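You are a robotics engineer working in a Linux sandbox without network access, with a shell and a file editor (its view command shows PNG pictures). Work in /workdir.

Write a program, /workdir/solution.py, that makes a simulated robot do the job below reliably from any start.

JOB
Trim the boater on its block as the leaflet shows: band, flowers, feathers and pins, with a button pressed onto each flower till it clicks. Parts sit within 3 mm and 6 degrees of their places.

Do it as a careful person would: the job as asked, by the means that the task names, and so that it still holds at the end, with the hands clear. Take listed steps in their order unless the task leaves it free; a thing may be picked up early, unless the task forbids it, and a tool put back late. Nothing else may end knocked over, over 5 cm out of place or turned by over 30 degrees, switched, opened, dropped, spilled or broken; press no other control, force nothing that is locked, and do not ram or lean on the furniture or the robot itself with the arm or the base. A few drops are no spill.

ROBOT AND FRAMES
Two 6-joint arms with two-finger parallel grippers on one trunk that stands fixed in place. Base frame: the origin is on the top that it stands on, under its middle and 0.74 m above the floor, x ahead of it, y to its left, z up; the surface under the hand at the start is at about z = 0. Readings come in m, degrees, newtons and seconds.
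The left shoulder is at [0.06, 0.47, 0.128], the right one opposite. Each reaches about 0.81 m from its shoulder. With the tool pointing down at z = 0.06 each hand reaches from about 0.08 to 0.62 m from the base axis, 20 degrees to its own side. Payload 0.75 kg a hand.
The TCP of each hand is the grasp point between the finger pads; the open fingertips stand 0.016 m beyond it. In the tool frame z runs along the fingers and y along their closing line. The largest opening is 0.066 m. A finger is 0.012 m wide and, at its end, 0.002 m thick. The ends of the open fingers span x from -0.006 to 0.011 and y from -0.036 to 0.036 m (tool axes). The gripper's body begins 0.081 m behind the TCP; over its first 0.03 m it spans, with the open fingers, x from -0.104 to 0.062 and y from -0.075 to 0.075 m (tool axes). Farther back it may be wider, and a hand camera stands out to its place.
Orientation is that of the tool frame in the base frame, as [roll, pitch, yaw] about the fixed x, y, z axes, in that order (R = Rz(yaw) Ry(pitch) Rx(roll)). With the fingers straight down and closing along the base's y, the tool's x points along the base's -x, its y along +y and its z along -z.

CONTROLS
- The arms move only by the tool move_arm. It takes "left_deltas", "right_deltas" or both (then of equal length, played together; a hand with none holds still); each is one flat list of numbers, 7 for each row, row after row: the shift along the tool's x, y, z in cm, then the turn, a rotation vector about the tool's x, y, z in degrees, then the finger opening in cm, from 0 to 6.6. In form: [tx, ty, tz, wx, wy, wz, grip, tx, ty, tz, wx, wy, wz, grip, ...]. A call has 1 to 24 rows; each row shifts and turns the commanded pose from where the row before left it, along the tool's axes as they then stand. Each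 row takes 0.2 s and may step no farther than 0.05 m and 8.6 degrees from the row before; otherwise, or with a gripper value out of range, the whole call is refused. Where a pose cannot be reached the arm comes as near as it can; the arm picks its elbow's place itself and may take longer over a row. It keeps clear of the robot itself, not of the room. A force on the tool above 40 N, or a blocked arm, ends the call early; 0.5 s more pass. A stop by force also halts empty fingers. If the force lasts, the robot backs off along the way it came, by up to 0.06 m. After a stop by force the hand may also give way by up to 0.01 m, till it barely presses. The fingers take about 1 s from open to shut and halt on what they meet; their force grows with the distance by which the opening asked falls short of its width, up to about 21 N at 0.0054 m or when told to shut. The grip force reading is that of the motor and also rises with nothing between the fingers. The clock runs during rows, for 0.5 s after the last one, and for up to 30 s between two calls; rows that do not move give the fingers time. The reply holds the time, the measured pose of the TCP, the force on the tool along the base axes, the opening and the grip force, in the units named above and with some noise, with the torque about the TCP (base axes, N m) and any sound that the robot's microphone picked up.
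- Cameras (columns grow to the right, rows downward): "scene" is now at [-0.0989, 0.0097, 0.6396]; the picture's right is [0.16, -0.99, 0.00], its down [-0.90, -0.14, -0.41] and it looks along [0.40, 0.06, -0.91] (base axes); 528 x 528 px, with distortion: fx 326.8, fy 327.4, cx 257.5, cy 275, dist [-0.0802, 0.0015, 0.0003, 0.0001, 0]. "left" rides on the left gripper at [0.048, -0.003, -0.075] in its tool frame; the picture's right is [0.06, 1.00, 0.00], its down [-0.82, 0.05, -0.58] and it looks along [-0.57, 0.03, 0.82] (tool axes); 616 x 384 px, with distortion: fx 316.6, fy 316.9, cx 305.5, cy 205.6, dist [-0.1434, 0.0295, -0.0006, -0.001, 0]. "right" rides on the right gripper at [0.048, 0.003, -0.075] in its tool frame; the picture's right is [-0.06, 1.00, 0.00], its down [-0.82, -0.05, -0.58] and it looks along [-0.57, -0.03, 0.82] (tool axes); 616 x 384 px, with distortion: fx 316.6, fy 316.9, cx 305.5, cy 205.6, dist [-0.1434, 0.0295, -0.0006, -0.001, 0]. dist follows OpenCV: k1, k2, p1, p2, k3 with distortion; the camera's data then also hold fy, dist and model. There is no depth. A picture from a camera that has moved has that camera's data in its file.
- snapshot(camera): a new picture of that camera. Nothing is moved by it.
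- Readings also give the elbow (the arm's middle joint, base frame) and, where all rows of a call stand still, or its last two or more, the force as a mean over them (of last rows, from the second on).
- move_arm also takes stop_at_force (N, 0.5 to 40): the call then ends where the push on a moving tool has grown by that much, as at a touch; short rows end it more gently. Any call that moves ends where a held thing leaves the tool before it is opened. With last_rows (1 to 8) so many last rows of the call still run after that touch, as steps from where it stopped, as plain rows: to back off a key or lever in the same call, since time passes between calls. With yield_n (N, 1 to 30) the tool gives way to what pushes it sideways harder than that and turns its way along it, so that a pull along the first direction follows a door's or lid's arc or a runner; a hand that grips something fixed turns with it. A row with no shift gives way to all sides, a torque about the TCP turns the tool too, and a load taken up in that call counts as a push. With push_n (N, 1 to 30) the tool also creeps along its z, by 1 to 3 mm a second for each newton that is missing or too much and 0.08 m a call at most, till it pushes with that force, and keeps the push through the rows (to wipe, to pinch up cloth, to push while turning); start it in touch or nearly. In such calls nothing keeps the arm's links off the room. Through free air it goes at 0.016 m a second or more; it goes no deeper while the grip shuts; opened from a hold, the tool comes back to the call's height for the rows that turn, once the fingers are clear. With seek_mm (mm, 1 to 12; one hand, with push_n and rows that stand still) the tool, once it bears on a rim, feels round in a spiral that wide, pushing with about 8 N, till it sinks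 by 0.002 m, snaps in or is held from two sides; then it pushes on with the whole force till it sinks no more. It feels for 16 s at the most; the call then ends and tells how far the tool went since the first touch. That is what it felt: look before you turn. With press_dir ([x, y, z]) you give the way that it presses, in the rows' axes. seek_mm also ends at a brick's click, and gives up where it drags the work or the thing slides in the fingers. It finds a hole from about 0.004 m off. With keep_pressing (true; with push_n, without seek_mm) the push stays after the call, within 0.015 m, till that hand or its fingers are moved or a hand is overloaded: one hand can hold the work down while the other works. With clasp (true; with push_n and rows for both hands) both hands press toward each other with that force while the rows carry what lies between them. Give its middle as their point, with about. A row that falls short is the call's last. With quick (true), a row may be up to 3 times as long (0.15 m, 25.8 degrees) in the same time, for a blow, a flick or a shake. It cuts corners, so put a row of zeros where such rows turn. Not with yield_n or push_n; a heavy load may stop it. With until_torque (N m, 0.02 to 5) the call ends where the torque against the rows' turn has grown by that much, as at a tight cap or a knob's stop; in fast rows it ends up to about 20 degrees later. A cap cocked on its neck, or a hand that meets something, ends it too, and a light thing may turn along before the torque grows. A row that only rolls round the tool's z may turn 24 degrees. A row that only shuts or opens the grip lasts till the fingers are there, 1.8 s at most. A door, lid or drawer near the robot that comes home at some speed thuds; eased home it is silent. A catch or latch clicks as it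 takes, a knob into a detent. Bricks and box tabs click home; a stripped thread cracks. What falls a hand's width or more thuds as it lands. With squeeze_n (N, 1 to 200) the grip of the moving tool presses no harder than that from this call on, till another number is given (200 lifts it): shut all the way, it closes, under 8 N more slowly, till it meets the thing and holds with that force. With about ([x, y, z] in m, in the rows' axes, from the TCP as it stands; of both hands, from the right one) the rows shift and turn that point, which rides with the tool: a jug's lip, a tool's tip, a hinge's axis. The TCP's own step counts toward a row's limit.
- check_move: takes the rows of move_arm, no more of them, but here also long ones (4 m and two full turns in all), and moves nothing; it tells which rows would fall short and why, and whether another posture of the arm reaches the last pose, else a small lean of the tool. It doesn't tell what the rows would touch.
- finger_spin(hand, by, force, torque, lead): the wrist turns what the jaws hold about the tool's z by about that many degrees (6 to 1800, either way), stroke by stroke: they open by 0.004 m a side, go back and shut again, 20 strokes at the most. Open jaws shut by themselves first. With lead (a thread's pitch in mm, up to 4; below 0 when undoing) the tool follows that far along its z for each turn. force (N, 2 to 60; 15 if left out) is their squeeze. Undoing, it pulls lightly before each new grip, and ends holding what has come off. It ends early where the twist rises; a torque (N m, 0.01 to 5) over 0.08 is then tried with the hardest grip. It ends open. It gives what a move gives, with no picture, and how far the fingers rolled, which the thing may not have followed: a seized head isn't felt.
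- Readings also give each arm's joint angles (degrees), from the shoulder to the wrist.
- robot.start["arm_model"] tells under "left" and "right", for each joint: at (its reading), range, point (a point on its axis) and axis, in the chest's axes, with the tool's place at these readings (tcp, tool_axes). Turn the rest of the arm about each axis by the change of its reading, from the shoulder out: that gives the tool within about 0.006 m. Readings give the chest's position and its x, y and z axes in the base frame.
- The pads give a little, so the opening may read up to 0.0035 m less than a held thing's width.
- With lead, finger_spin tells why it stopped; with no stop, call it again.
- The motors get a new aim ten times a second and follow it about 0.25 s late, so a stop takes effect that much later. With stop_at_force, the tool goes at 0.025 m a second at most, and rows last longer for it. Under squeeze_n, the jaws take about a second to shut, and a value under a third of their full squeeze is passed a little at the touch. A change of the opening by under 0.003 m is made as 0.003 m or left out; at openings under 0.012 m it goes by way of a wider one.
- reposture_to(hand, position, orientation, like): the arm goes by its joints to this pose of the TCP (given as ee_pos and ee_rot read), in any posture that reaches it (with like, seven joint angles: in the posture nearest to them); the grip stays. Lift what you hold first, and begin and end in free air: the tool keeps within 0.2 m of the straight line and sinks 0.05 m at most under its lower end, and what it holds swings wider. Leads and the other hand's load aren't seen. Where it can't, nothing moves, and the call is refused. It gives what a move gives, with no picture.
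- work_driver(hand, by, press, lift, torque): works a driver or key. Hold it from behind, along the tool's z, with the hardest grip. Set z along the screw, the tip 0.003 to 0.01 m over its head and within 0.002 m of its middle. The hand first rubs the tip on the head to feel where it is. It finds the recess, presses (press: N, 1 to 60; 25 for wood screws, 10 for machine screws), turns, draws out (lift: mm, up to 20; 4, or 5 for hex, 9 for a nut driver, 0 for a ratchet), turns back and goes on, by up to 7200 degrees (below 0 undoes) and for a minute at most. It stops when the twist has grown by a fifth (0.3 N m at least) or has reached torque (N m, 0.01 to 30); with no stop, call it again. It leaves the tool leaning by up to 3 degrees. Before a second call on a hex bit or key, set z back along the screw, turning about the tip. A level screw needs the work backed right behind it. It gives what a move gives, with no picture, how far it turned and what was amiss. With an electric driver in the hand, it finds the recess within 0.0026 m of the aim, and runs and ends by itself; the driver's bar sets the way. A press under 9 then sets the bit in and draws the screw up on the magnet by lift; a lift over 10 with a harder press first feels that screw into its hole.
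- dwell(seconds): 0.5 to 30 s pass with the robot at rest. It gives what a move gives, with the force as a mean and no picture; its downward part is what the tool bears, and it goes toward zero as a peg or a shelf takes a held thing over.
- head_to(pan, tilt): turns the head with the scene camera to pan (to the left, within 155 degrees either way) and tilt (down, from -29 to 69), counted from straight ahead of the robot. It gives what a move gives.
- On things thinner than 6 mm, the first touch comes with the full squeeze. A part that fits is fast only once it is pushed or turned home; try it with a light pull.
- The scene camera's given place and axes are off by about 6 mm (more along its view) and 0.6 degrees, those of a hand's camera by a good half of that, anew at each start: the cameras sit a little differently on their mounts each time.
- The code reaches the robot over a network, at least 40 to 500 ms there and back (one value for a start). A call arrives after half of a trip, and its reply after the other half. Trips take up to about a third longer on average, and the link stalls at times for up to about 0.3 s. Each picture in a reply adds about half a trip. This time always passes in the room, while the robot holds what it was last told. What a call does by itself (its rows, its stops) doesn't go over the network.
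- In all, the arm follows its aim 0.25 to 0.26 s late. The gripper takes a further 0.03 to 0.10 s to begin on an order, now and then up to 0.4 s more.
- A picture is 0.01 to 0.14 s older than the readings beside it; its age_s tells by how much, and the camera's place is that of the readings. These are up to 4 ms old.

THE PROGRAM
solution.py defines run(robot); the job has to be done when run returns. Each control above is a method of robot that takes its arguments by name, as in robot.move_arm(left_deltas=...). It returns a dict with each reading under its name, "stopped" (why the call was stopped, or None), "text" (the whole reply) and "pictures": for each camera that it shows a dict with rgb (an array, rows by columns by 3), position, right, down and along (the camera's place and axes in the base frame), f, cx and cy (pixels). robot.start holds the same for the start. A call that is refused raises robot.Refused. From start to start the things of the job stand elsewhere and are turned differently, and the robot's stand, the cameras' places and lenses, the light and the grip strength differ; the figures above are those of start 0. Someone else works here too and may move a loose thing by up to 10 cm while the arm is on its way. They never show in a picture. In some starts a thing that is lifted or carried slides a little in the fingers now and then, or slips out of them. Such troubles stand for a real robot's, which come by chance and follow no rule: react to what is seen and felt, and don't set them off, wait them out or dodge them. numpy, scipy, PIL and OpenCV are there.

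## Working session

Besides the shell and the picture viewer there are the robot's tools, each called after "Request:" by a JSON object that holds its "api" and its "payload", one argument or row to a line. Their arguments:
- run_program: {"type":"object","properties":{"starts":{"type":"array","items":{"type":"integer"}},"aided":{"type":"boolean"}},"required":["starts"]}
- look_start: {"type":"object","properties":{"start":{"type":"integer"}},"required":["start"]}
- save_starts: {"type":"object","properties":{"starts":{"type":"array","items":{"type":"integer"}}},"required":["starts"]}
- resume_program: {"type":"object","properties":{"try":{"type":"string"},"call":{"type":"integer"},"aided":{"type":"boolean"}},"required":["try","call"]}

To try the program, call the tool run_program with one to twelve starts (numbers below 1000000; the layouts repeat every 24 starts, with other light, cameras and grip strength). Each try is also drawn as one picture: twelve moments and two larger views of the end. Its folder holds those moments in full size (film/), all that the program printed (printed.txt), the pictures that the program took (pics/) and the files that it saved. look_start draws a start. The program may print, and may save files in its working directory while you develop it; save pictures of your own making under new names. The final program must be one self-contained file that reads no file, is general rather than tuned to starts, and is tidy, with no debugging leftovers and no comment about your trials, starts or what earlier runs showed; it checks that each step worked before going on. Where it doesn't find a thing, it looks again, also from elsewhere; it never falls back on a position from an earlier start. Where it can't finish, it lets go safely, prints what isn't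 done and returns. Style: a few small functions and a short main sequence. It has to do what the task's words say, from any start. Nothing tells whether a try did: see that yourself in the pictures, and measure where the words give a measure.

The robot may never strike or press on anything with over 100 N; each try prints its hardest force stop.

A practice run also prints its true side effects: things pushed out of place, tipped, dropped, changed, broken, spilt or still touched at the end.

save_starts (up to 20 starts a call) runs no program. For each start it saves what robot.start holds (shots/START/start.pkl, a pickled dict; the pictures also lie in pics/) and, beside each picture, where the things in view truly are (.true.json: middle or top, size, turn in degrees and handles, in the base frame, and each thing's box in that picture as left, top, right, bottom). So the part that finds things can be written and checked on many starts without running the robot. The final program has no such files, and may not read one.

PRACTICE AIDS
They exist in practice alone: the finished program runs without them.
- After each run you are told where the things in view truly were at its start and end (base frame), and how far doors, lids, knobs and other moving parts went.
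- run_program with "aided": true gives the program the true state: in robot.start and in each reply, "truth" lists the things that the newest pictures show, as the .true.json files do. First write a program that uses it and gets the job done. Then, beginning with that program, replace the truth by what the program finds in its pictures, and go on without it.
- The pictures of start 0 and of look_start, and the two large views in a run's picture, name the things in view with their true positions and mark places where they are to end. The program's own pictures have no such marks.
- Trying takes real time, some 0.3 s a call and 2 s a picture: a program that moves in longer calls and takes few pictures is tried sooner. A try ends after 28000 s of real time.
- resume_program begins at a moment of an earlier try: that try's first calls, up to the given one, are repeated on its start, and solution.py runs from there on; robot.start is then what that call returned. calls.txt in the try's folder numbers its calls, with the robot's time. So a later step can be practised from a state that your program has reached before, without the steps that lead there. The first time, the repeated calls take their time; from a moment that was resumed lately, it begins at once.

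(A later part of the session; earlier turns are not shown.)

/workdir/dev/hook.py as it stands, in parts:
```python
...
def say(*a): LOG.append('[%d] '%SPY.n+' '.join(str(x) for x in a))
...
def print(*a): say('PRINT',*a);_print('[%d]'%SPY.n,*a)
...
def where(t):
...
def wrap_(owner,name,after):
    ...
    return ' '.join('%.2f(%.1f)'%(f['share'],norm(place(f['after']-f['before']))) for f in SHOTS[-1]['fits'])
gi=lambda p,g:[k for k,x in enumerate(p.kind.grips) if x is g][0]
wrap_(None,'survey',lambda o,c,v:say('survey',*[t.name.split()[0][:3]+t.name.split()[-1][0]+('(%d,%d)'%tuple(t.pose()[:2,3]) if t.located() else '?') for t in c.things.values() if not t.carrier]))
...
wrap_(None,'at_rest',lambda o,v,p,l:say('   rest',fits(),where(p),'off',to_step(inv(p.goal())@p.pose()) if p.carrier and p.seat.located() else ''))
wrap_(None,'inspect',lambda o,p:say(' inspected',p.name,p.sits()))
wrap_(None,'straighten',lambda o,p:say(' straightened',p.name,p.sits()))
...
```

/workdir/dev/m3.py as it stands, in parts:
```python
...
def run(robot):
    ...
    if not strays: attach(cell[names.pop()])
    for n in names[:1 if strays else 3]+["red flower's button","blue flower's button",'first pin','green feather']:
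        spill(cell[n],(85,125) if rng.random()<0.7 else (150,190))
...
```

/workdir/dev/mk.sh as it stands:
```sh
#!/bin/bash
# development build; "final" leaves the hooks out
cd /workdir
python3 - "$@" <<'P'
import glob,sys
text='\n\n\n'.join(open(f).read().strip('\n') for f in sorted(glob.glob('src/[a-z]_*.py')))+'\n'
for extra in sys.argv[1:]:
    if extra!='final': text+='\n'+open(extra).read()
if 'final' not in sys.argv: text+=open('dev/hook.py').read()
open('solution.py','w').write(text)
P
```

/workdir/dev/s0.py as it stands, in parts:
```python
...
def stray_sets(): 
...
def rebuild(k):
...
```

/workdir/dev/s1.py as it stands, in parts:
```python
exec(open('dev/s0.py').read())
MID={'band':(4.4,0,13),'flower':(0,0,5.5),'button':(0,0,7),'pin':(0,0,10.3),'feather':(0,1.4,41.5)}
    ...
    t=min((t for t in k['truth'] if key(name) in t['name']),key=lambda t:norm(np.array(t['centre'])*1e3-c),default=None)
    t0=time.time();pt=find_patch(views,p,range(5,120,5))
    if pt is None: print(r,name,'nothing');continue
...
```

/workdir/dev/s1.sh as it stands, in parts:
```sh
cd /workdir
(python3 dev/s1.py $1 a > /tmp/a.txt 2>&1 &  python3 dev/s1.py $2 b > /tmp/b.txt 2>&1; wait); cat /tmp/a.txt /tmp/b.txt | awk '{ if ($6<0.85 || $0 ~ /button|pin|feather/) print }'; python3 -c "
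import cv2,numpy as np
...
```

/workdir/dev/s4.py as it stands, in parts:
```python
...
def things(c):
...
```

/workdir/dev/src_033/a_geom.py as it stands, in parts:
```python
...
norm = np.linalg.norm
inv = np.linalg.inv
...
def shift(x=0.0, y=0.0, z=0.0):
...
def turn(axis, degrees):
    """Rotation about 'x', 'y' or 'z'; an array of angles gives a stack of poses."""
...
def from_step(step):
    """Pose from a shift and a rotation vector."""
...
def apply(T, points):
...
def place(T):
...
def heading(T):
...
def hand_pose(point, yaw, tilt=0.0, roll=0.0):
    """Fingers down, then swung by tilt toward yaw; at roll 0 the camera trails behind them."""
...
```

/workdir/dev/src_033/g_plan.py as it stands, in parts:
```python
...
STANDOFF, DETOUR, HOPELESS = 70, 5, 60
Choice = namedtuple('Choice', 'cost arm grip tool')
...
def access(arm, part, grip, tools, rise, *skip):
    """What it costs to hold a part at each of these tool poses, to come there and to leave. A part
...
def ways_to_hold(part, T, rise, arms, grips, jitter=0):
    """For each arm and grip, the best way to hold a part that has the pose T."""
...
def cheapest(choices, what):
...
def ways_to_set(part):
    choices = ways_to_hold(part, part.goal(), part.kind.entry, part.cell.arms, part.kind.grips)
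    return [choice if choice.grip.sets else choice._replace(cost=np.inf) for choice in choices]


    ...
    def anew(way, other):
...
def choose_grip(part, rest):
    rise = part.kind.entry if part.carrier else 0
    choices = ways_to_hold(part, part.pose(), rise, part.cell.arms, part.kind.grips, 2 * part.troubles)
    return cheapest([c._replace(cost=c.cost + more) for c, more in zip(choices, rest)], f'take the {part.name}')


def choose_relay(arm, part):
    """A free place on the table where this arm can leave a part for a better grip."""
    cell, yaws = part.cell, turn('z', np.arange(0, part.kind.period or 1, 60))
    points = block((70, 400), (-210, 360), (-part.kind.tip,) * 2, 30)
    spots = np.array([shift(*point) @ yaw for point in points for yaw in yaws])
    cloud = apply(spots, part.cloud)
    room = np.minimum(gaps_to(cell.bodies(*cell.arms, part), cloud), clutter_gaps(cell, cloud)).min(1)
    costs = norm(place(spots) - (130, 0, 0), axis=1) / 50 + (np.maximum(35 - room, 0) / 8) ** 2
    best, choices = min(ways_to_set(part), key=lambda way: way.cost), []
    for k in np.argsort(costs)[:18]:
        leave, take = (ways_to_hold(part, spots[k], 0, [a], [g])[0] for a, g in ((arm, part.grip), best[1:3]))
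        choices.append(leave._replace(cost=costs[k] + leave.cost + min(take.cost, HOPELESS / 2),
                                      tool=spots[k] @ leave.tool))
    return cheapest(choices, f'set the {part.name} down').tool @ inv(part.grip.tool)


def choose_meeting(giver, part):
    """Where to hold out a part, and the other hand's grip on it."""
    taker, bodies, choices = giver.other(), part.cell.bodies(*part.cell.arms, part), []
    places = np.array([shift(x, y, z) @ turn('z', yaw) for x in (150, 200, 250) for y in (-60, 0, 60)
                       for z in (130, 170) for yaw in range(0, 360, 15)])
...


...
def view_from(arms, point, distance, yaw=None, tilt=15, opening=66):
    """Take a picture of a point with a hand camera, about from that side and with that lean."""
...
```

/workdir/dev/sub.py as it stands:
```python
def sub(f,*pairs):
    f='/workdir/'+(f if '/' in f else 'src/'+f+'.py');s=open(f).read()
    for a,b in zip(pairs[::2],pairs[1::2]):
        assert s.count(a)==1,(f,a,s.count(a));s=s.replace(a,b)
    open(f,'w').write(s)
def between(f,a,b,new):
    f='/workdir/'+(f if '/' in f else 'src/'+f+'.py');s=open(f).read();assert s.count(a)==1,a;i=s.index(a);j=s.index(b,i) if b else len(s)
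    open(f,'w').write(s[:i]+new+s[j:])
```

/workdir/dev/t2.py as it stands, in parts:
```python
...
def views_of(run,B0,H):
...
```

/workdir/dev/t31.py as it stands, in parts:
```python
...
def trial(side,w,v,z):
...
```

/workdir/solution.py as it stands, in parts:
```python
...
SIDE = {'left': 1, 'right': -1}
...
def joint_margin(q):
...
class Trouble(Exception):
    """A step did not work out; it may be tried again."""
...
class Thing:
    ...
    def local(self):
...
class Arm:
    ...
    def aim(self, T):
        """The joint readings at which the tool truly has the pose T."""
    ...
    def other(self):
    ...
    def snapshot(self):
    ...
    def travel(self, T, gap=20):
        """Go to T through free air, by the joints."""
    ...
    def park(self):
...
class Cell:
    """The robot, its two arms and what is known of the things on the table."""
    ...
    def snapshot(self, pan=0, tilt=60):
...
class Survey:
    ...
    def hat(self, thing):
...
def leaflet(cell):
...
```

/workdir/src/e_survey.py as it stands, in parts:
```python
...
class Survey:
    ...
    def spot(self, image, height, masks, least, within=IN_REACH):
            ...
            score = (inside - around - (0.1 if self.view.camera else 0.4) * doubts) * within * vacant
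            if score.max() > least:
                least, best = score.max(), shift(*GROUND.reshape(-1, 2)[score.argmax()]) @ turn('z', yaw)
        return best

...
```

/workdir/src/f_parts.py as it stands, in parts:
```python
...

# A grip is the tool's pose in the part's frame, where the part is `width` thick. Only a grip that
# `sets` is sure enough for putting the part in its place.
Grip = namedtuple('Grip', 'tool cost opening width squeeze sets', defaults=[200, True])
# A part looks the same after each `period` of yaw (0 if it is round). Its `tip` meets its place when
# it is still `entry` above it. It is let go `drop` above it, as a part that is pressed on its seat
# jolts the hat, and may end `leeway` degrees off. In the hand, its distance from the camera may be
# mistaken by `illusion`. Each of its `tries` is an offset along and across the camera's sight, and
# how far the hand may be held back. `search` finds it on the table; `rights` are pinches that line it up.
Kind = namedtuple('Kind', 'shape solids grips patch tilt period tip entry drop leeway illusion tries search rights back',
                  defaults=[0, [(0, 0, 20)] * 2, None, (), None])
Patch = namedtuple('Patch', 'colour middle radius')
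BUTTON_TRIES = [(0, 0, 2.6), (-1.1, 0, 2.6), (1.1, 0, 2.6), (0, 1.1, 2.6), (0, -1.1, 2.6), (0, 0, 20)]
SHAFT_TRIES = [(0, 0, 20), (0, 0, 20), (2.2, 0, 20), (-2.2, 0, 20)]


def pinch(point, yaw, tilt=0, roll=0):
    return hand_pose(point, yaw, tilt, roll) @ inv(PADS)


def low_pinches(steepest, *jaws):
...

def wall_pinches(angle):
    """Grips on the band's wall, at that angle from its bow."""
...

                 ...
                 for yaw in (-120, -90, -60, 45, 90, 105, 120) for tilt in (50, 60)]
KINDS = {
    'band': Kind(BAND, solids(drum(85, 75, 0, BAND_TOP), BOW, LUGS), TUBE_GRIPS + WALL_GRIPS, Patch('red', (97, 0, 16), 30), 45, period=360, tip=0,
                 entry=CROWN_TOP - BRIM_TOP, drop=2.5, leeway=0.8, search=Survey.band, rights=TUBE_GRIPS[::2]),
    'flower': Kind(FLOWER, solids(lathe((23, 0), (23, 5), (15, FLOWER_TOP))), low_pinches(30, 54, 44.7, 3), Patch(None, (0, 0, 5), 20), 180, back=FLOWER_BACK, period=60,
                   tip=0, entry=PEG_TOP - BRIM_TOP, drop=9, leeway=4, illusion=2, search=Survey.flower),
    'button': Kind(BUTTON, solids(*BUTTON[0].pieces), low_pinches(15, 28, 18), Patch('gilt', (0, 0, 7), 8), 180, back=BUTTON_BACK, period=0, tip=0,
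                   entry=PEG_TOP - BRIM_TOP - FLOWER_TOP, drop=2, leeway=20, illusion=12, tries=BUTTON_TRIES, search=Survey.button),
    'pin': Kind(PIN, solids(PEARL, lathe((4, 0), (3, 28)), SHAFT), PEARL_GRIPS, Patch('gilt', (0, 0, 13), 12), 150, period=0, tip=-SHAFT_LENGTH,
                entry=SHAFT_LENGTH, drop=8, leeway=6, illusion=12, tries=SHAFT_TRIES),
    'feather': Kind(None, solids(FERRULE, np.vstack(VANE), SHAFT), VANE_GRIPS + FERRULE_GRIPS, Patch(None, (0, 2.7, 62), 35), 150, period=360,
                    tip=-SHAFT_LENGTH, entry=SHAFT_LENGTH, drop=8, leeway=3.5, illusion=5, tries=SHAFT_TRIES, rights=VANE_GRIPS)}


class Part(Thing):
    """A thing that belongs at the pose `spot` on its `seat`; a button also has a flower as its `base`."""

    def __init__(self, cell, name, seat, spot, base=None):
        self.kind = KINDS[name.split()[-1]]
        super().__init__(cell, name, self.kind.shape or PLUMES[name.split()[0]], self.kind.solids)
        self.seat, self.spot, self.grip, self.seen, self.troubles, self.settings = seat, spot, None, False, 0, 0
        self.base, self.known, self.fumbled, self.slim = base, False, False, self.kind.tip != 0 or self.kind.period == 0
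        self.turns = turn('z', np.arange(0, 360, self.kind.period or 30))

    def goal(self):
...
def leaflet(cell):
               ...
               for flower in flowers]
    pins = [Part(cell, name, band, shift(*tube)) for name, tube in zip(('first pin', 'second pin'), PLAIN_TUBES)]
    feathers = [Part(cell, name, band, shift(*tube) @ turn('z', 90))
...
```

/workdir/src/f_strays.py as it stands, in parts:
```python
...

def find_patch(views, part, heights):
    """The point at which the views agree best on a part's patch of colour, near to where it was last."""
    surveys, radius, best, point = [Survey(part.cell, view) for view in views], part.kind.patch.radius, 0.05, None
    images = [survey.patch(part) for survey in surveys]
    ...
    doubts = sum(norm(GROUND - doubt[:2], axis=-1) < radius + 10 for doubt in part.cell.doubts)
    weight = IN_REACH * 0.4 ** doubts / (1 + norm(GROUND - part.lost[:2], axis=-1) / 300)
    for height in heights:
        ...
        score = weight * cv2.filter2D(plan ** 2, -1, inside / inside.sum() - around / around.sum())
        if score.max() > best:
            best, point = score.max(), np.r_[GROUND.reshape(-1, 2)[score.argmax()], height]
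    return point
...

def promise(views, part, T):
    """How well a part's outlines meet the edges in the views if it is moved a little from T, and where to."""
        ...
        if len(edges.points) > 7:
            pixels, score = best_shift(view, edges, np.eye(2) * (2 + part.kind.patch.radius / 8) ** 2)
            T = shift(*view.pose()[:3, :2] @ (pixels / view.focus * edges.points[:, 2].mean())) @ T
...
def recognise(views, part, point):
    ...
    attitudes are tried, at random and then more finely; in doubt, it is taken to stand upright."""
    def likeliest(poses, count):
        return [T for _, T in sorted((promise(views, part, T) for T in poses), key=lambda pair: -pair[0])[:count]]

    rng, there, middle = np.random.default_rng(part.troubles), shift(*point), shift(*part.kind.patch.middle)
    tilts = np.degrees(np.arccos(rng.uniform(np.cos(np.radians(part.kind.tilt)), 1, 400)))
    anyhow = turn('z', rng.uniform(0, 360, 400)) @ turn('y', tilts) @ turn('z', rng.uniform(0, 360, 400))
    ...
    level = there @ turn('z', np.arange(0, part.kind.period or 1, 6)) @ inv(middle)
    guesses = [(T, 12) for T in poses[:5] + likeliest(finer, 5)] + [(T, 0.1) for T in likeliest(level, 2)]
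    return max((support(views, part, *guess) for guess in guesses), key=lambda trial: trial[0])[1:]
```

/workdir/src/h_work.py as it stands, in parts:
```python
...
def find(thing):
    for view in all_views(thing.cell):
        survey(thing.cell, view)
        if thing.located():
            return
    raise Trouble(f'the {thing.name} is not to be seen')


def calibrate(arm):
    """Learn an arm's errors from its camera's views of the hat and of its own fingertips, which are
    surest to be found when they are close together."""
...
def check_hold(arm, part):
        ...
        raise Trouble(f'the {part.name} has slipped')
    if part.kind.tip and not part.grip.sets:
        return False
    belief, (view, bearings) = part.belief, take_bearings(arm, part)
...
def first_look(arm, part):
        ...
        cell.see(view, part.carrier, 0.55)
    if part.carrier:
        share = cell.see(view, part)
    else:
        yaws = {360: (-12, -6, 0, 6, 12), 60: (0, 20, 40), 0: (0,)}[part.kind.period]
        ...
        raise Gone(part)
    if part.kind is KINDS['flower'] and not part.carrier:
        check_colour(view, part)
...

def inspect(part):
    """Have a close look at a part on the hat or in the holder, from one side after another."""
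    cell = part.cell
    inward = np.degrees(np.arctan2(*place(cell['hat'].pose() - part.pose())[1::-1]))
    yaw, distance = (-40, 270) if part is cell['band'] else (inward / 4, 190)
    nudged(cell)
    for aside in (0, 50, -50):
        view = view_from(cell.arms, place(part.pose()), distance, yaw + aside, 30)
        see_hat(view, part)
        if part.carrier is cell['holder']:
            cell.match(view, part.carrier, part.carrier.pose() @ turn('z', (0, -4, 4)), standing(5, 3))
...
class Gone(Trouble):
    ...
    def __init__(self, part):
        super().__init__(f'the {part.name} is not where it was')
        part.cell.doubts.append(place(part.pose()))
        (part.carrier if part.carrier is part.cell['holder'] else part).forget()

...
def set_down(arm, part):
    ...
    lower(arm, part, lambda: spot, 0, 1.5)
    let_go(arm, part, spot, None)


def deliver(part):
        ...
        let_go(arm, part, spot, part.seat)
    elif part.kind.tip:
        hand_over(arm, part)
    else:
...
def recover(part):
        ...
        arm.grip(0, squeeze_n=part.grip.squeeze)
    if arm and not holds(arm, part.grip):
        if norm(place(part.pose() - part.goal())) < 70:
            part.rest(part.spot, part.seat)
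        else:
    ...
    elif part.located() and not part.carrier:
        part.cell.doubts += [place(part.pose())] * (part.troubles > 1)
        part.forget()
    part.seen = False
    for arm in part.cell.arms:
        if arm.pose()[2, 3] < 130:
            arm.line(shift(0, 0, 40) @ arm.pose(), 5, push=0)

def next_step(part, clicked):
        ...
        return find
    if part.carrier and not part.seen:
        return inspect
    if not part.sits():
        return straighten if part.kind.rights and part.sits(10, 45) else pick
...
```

View /workdir/pics/a.png

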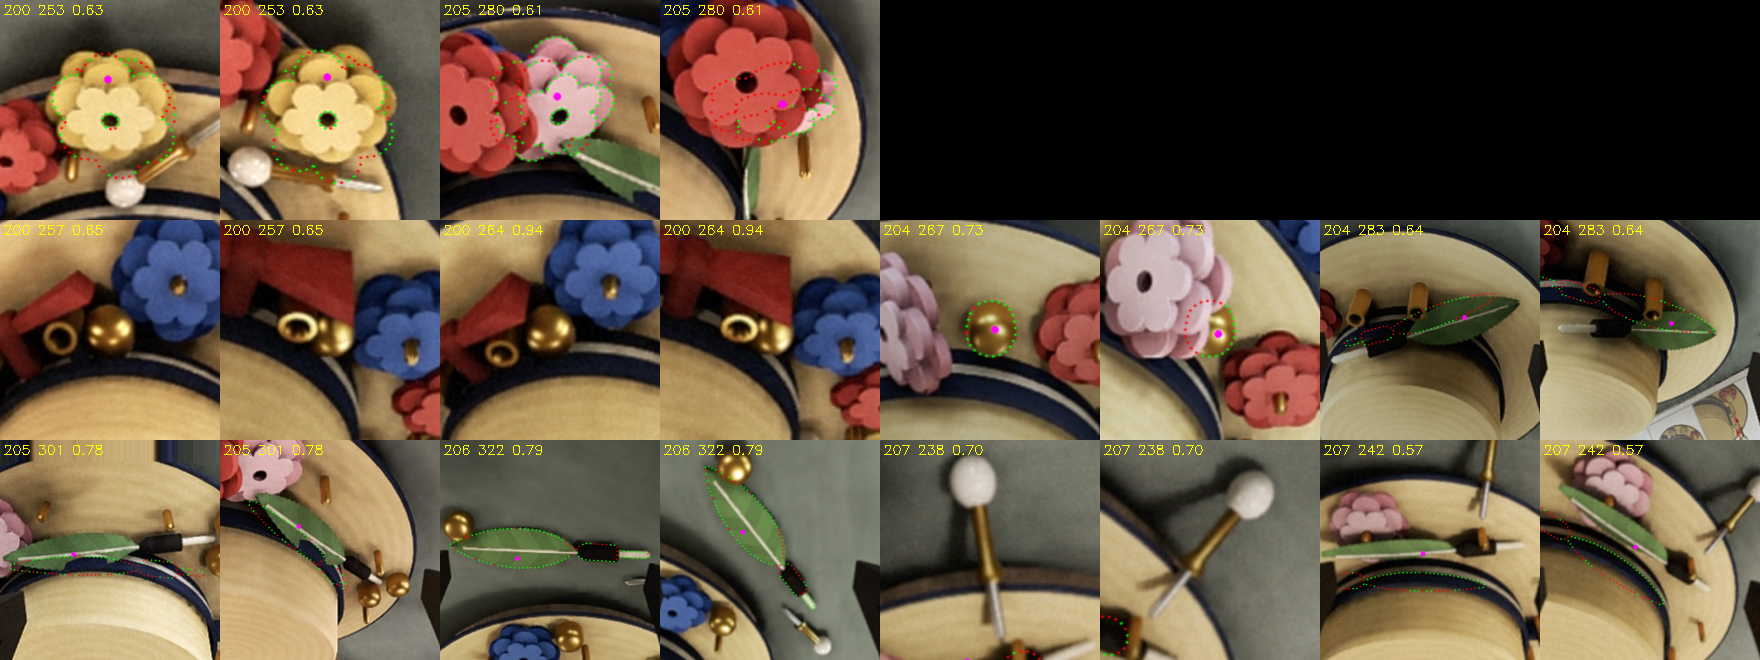

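```bash
cd /workdir; python3 - <<'P'
exec(open('dev/sub.py').read())
between('f_parts','# A grip is the','def pinch(','''# A grip is the tool's pose in the part's frame, where the part is `width` thick. Only a grip that
# `sets` is sure enough for putting the part in its place. From one that is too slanted, the part
# is let go on the table with a `lean`, to be taken anew.
Grip = namedtuple('Grip', 'tool cost opening width squeeze sets lean', defaults=[200, True, 0])
# A patch is a part's most telling spot of colour; without a colour, it has that of the part's name.
Patch = namedtuple('Patch', 'colour middle radius')
# A part looks the same after each `period` of yaw (0 if it is round). Its `tip` meets its place when
# it is still `entry` above it. It is let go `drop` above it, as a part that is pressed on its seat
# jolts the hat, and may end `leeway` degrees off. In the hand, its distance from the camera may be
# mistaken by `illusion`. Each of its `tries` is an offset along and across the camera's sight, and
# how far the hand may be held back. `search` finds it on the table; `rights` are pinches that line it
# up. If it falls, it may come to `tilt` so far, show its `back` and need one of its `rescues` as a grip.
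Kind = namedtuple('Kind', 'shape solids grips patch period tip entry drop leeway illusion tries search rights '
                          'tilt back rescues', defaults=[0, [(0, 0, 20)] * 2, None, (), 180, None, []])
BUTTON_TRIES = [(0, 0, 2.6), (-1.1, 0, 2.6), (1.1, 0, 2.6), (0, 1.1, 2.6), (0, -1.1, 2.6), (0, 0, 20)]
SHAFT_TRIES = [(0, 0, 20), (0, 0, 20), (2.2, 0, 20), (-2.2, 0, 20)]


''')
sub('f_parts','''def pinch(point, yaw, tilt=0, roll=0):
    return hand_pose(point, yaw, tilt, roll) @ inv(PADS)
''','''def pinch(point, yaw, tilt=0, roll=0, short=0):
    return hand_pose(point, yaw, tilt, roll) @ shift(0, 0, -short) @ inv(PADS)
''','''def wall_pinches(angle):''','''def slanted_pinches(height, *jaws):
    """Grips on a flat thing from its edge and from its back."""
    return [Grip(pinch((0, 0, height), 0, tilt, short=3.5), min(tilt / 35, 5.5) ** 2, *jaws, sets=False,
                 lean=tilt - (50 if tilt < 90 else 72)) for tilt in range(60, 221, 20)]


def side_pinches(height, yaws, *jaws):
    """Grips on a slender thing that lies flat."""
    return [Grip(pinch((0, 0, height), yaw, tilt, short=2.5), tilt / 15, *jaws, sets=tilt < 70, lean=90 * (tilt > 70))
            for yaw in yaws for tilt in (48, 58, 75, 90, 110)]


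def wall_pinches(angle):''')
between('f_parts','KINDS = {','class Part(','''KINDS = {
    'band': Kind(BAND, solids(drum(85, 75, 0, BAND_TOP), BOW, LUGS), TUBE_GRIPS + WALL_GRIPS,
                 Patch('red', (97, 0, 16), 30), period=360, tip=0, entry=CROWN_TOP - BRIM_TOP, drop=2.5, leeway=0.8,
                 search=Survey.band, rights=TUBE_GRIPS[::2], tilt=45),
    'flower': Kind(FLOWER, solids(lathe((23, 0), (23, 5), (15, FLOWER_TOP))), low_pinches(30, 54, 44.7, 3),
                   Patch(None, (0, 0, 5), 20), period=60, tip=0, entry=PEG_TOP - BRIM_TOP, drop=9, leeway=4, illusion=2,
                   search=Survey.flower, back=FLOWER_BACK, rescues=slanted_pinches(4, 54, 44.7, 3)),
    'button': Kind(BUTTON, solids(*BUTTON[0].pieces), low_pinches(15, 28, 18), Patch('gilt', (0, 0, 7), 8), period=0,
                   tip=0, entry=PEG_TOP - BRIM_TOP - FLOWER_TOP, drop=2, leeway=20, illusion=12, tries=BUTTON_TRIES,
                   search=Survey.button, back=BUTTON_BACK, rescues=slanted_pinches(6, 28, 17)),
    'pin': Kind(PIN, solids(PEARL, lathe((4, 0), (3, 28)), SHAFT), PEARL_GRIPS, Patch('gilt', (0, 0, 13), 12), period=0,
                tip=-SHAFT_LENGTH, entry=SHAFT_LENGTH, drop=8, leeway=6, illusion=12, tries=SHAFT_TRIES,
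                tilt=150, rescues=side_pinches(33, [0], 28, 14.5)),
    'feather': Kind(None, solids(FERRULE, np.vstack(VANE), SHAFT), VANE_GRIPS + FERRULE_GRIPS,
                    Patch(None, (0, 2.7, 62), 35), period=360, tip=-SHAFT_LENGTH, entry=SHAFT_LENGTH, drop=8, leeway=3.5,
                    illusion=5, tries=SHAFT_TRIES, rights=VANE_GRIPS, tilt=150,
                    rescues=side_pinches(12, range(0, 360, 30), 22, 10, 4))}


''')
sub('f_parts','''        self.turns = turn('z', np.arange(0, 360, self.kind.period or 30))
''','''        self.grips, self.turns, self.lost = self.kind.grips, turn('z', np.arange(0, 360, self.kind.period or 30)), None

    def stray(self):
        """Note that it may from now on lie anyhow, and so may any button that could be taken for it."""
        T = self.pose()
        for part in self.cell.things.values():
            if part is self or self.base and part.shape is self.shape:
                part.lost, part.seen, part.grips = T, False, self.kind.grips + self.kind.rescues
                part.turns = turn('z', np.arange(0, 360, self.kind.period or 15))

    def stands(self):
        """Whether it stands upright on the table."""
        return not self.carrier and abs(self.pose()[2, 3]) < 3 and self.pose()[2, 2] > 0.998
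''')
sub('g_plan','part.cell.arms, part.kind.grips)','part.cell.arms, part.grips)','part.cell.arms, part.kind.grips, 2','part.cell.arms, part.grips, 2',
'''        if part.kind.tip:
''','''        if part.kind.tip and not way.grip.lean:
''')
between('g_plan','def choose_relay(','def choose_meeting(','''def choose_relay(arm, part):
    """A free place on the table where this arm can leave a part for a better grip."""
    cell, grip = part.cell, part.grip
    lean = from_step(np.r_[0, 0, 0, grip.lean * grip.tool[:3, 1]])
    height = max(-apply(lean, part.cloud)[:, 2].min(), 12 - apply(lean @ grip.tool, np.vstack(HOUSING))[:, 2].min())
    spots = np.vstack([shift(*point) @ turn('z', range(0, 360, 30)) @ lean
                       for point in block((70, 400), (-210, 360), (height, height), 30)])
    cloud = apply(spots, part.cloud)
    room = np.minimum(gaps_to(cell.bodies(*cell.arms, part), cloud), clutter_gaps(cell, cloud)).min(1)
    costs = norm(place(spots) - (130, 0, 0), axis=1) / 50 + (np.maximum((55 if grip.lean else 35) - room, 0) / 8) ** 2
    spots, costs = spots[np.argsort(costs)[:900]], np.sort(costs)[:900]
    costs += access(arm, part, grip, spots @ grip.tool, 0) - grip.cost
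    best, choices = min(ways_to_set(part), key=lambda way: way.cost), []
    for k in np.argsort(costs)[:60]:
        take = 0 if grip.lean else ways_to_hold(part, spots[k], 0, [best.arm], [best.grip])[0].cost
        choices.append(Choice(costs[k] + min(take, HOPELESS / 2), arm, grip, spots[k]))
    return cheapest(choices, f'set the {part.name} down').tool


''')
sub('f_strays','def find_patch(views, part, heights):','def find_patch(views, part, near, heights, least):',
'near to where it was last."""','the nearer to `near` the better."""',
'surveys, radius, best, point = [Survey(part.cell, view) for view in views], part.kind.patch.radius, 0.05, None','surveys, radius, point = [Survey(part.cell, view) for view in views], part.kind.patch.radius, None',
'(1 + norm(GROUND - part.lost[:2], axis=-1) / 300)','(1 + (norm(GROUND - near[:2], axis=-1) / 150) ** 2)',
'''        if score.max() > best:
            best, point''','''        if score.max() > least:
            least, point''',
'def promise(views, part, T):','def promise(views, part, T, reach):','np.eye(2) * (2 + part.kind.patch.radius / 8) ** 2','np.eye(2) * reach ** 2',
'''    def likeliest(poses, count):
        return [T for _, T in sorted((promise(views, part, T) for T in poses), key=lambda pair: -pair[0])[:count]]
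''','''    def merit(trial):
        return trial[0] / (1 + (norm(place(trial[-1] @ middle) - point) / (radius + 10)) ** 2)

    def likeliest(poses, count, reach=0):
        trials = [promise(views, part, T, reach + 2 + radius / 8) for T in poses]
        return [T for _, T in sorted(trials, key=merit, reverse=True)[:count]]
''','''    rng, there, middle = np.random.default_rng(part.troubles), shift(*point), shift(*part.kind.patch.middle)
''','''    rng, there = np.random.default_rng(part.troubles), shift(*point)
    middle, radius = shift(*part.kind.patch.middle), part.kind.patch.radius
''','likeliest(level, 2)]','likeliest(level, 2, 5)]','key=lambda trial: trial[0])[1:]','key=merit)[1:]')
sub('h_work','''        survey(thing.cell, view)
        if thing.located():
''','''        survey(thing.cell, view)
        if isinstance(thing, Part) and thing.lost is not None and not thing.located():
            was = apply(thing.lost, [thing.kind.patch.middle])[0]
            point = find_patch([view], thing, was, [BRIM_TOP], 0.1)
            if point is not None:
                thing.put(shift(*point - was) @ thing.lost, SLIDE)
        if thing.located():
''','''    if part.kind.tip and not part.grip.sets:
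        return False''','''    if part.grip.lean or part.kind.tip and not part.grip.sets:
        return False''','''    if part.carrier:
        share = cell.see(view, part)
    else:''','''    if not part.stands():
        share = cell.see(view, part)
    else:''',"KINDS['flower'] and not part.carrier:","KINDS['flower'] and part.stands():",
'''def inspect(part):
    """Have a close look at a part on the hat or in the holder, from one side after another."""
    cell = part.cell
    inward = np.degrees(np.arctan2(*place(cell['hat'].pose() - part.pose())[1::-1]))
    yaw, distance = (-40, 270) if part is cell['band'] else (inward / 4, 190)
    nudged(cell)
    for aside in (0, 50, -50):
        view = view_from(cell.arms, place(part.pose()), distance, yaw + aside, 30)
        see_hat(view, part)
        if part.carrier is cell['holder']:''','''def views_of(part, arms):
    """Close views of a part, from one side after another."""
    cell, middle = part.cell, apply(part.pose(), part.cloud).mean(0) if not part.carrier else place(part.pose())
    inward = np.degrees(np.arctan2(*(place(cell['hat'].pose()) - middle)[1::-1]))
    yaw, distance = (-40, 270) if part is cell['band'] else (inward / 4, 190)
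    nudged(cell)
    for aside in (0, 50, -50):
        view = view_from(arms, middle, distance, yaw + aside, 30)
        see_hat(view, part)
        yield view


def examine(part):
    """Find out from three sides how a part lies that has gone astray."""
    views, arms, T = [], list(part.cell.arms), part.pose()
    for view in views_of(part, arms):
        view.pose, arms[:] = view.pose().copy, [view.camera]
        views.append(view)
    part.forget()
    point = find_patch(views, part, apply(T, [part.kind.patch.middle])[0], range(5, 130, 5), 0.04)
    share, found = (0, T) if point is None else recognise(views, part, point)
    part.put(found, part.spread(np.array([2, 2, 2, 3, 3, 3])))
    if share < 0.55:
        part.put(T, SLIDE)
        raise Gone(part)
    if part.stands():
        part.put(shift(*found[:2, 3]) @ turn('z', heading(found)), standing(2, 3))
    part.seen = True


def inspect(part):
    """Make sure of a part on the hat or in the holder."""
    cell = part.cell
    for view in views_of(part, cell.arms):
        if part.carrier is cell['holder']:''',
'''        part.cell.doubts.append(place(part.pose()))
        (part.carrier if part.carrier is part.cell['holder'] else part).forget()''',
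'''        holder = part.cell['holder']
        part.cell.doubts.append(place(part.pose()))
        if part.carrier is part.seat or part.troubles > 1:
            part.stray()
        (holder if part.carrier is holder and part.troubles < 3 else part).forget()''',
'''    let_go(arm, part, spot, None)
''','''    let_go(arm, part, spot, None)
    part.seen &= not part.grip.lean
''','    elif part.kind.tip:\n','    elif part.kind.tip and not part.grip.lean:\n',
'''    if arm and not holds(arm, part.grip):
        if norm''','''    if arm and not holds(arm, part.grip):
        part.stray()
        if norm''','''        part.cell.doubts += [place(part.pose())] * (part.troubles > 1)
        part.forget()
''','''        if part.troubles > 1:
            part.cell.doubts += [place(part.pose())] * (part.lost is None)
            part.stray()
        part.forget()
''','''        if arm.pose()[2, 3] < 130:
            arm.line(shift(0, 0, 40) @ arm.pose(), 5, push=0)''','''        if arm.pose()[2, 3] < 150:
            arm.line(shift(0, 0, min(170 - arm.pose()[2, 3], 90)) @ arm.pose(), 6, push=0)''',
'''    if part.carrier and not part.seen:
        return inspect
''','''    if not part.seen and (part.carrier or part.lost is not None):
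        return inspect if part.carrier else examine
''')
sub('dev/hook.py',"enumerate(p.kind.grips)","enumerate(p.kind.grips+p.kind.rescues)","wrap_(None,'inspect',","""wrap_(None,'examine',lambda o,p:say(' EXAMINED',where(p)))
wrap_(None,'find_patch',lambda o,v,p,*r:say('  patch',len(v),o))
wrap_(None,'recognise',lambda o,v,p,pt:say('  recognised %.2f'%o[0],place(o[1]),'tilt %d'%np.degrees(np.arccos(np.clip(o[1][2,2],-1,1)))))
wrap_(None,'inspect',""")
sub('dev/s1.py',"find_patch(views,p,range(5,120,5))","find_patch(views,p,p.lost,range(5,120,5),.04)")
P
cat > dev/s2.py <<'P'
exec(open('dev/s0.py').read())
for r,K in stray_sets():
    cell,v=rebuild(K[0]);cell.room=Survey(cell,v).room()
    for name,ks in (('red flower',(7,9,11,12)),("red flower's button",(7,11)),('first pin',(5,6)),('band',(2,))):
        p=cell[name];p.put(shift(100,0,0),SLIDE);p.stray();o=[]
        if not cell['band'].located(): cell['band'].put(cell['band'].spot,SLIDE,cell['hat'])
        for k in ks:
          for arm in cell.arms:
            p.grip=p.grips[k];t0=time.time()
            try: T=choose_relay(arm,p);o.append('%d%s %s %.1f'%(k,arm.side[0],place(T).round(),access(arm,p,p.grip,(T@p.grip.tool)[None],0)[0]-p.grip.cost))
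            except Trouble: o.append('%d%s none'%(k,arm.side[0]))
        print(r[-3:],name,*o,'%.1fs'%(time.time()-t0));p.forget()
    if r[-1]=='4': break
P
python3 dev/s2.py | sed -E 's/ +/ /g'
```

```text
200 red flower 7l [125. -10. 4.] 0.9 7r [125. -10. 4.] 0.9 9l [125. -10. 42.] 1.3 9r [125. -68. 42.] 1.0 11l [125. -10. 44.] 1.3 11r [125. -68. 44.] 1.0 12l [125. -10. 45.] 1.3 12r [125. -68. 45.] 1.0 0.6s
200 red flower's button 7l [125. -10. 2.] 0.9 7r [125. -10. 2.] 0.9 11l [125. -10. 43.] 1.3 11r [125. -68. 43.] 1.0 1.1s
200 first pin 5l [125. 18. 7.] 0.7 5r [125. -10. 7.] 0.9 6l [125. -10. 7.] 0.7 6r [125. -10. 7.] 0.7 1.1s
200 band 2l [ 98. -124. 0.] 0.7 2r [ 180. -182. 0.] 0.9 0.6s
201 red flower 7l [125. 18. 4.] 0.9 7r [125. -10. 4.] 1.4 9l [125. 18. 42.] 1.6 9r [125. -39. 42.] 1.3 11l [125. 18. 44.] 1.6 11r [125. -39. 44.] 1.3 12l [125. 18. 45.] 1.6 12r [125. -39. 45.] 1.3 0.8s
201 red flower's button 7l [125. -10. 2.] 0.9 7r [125. -10. 2.] 1.4 11l [125. 18. 43.] 1.5 11r [125. -39. 43.] 1.3 1.4s
201 first pin 5l [125. -10. 7.] 0.9 5r [125. 18. 7.] 0.9 6l [125. -10. 7.] 0.7 6r [125. -10. 7.] 0.6 1.0s
201 band 2l [ 98. 132. 0.] 0.6 2r [ 98. 132. 0.] 3.1 0.9s
204 red flower 7l [98. 75. 4.] 0.9 7r [125. 18. 4.] 0.9 9l [125. 18. 42.] 1.2 9r [125. 18. 42.] 1.2 11l [125. 18. 44.] 1.3 11r [125. 18. 44.] 1.1 12l [125. 18. 45.] 1.3 12r [125. 18. 45.] 1.1 0.7s
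204 red flower's button 7l [125. 18. 2.] 0.9 7r [125. 18. 2.] 0.9 11l [125. 18. 43.] 1.3 11r [125. 18. 43.] 1.1 1.5s
204 first pin 5l [125. -10. 7.] 0.9 5r [125. -10. 7.] 0.9 6l [125. -10. 7.] 0.7 6r [125. -10. 7.] 0.7 1.1s
204 band 2l [ 125. -124. 0.] 0.7 2r [ 98. -124. 0.] 0.9 0.6s
```

```bash
cd /workdir; python3 - <<'P'
exec(open('dev/sub.py').read())
sub('f_parts','50 if tilt < 90 else 72','52 if tilt < 110 else 72')
P
cat > dev/m4.py <<'P'

# drop parts on purpose, once each, and let the program rescue them
_deliver=deliver
RNG=None;SPILL=set()
def deliver(p):
    if p.name not in SPILL: return _deliver(p)
    SPILL.discard(p.name);arm=p.holder();arm.other().park();hat=p.cell['hat'];rng=RNG;band=p.name=='band'
    for k in range(40):
        a=rng.uniform(80,280);r=rng.uniform(25,150) if band else rng.uniform(70,125) if rng.random()<.7 else rng.uniform(140,190)
        T=shift(*place(hat.pose()))@turn('z',a)@shift(r,0,(115 if r<110 or band else 85)-p.kind.tip)
        W=arm.pose(arm.aim(hand_pose(place(T),-SIDE[arm.side]*rng.uniform(20,90),np.degrees(np.arccos(-p.grip.tool[2,2])))))
        R=from_step(np.r_[0,0,0,rng.normal(0,4 if band else 22,2),0])@shift(*-place(W))@W
        T=shift(*place(T))@R@shift(*-place(p.local()))
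        if joint_margin(arm.aim(T))<5: continue
        try: arm.travel(T);break
        except Trouble: pass
    arm.grip(66 if band else arm.width+14);arm.grip(arm.opening)
    raise Trouble('SPILT '+p.name)
def run(robot):
    global RNG
    RNG=rng=np.random.default_rng(int(abs(robot.start['pictures']['scene']['position'][0])*1e6)+int(robot.start['pictures']['scene']['rgb'].sum()%1000))
    cell = Cell(robot);parts = leaflet(cell);find(cell['hat'])
    for arm in cell.arms[::-1]: calibrate(arm)
    survey(cell, cell.snapshot())
    for p in dict.fromkeys(parts):
        if rng.random()<CHANCE[p.name.split()[-1]]: SPILL.add(p.name)
    for p in parts:
        if p.name.split()[-1] not in DO: continue
        if p.troubles<8 and not attach(p):
            print('FAILED',p.name)
            for arm in cell.arms: withdraw(arm)
            if p.name=='band': break
    for arm in cell.arms: withdraw(arm)
CHANCE=dict(band=1,flower=1,button=0,pin=0,feather=0);DO=('band','flower')
P
dev/mk.sh dev/m4.py; python3 -c "import ast;ast.parse(open('solution.py').read())"
```

```text
(no output)
```

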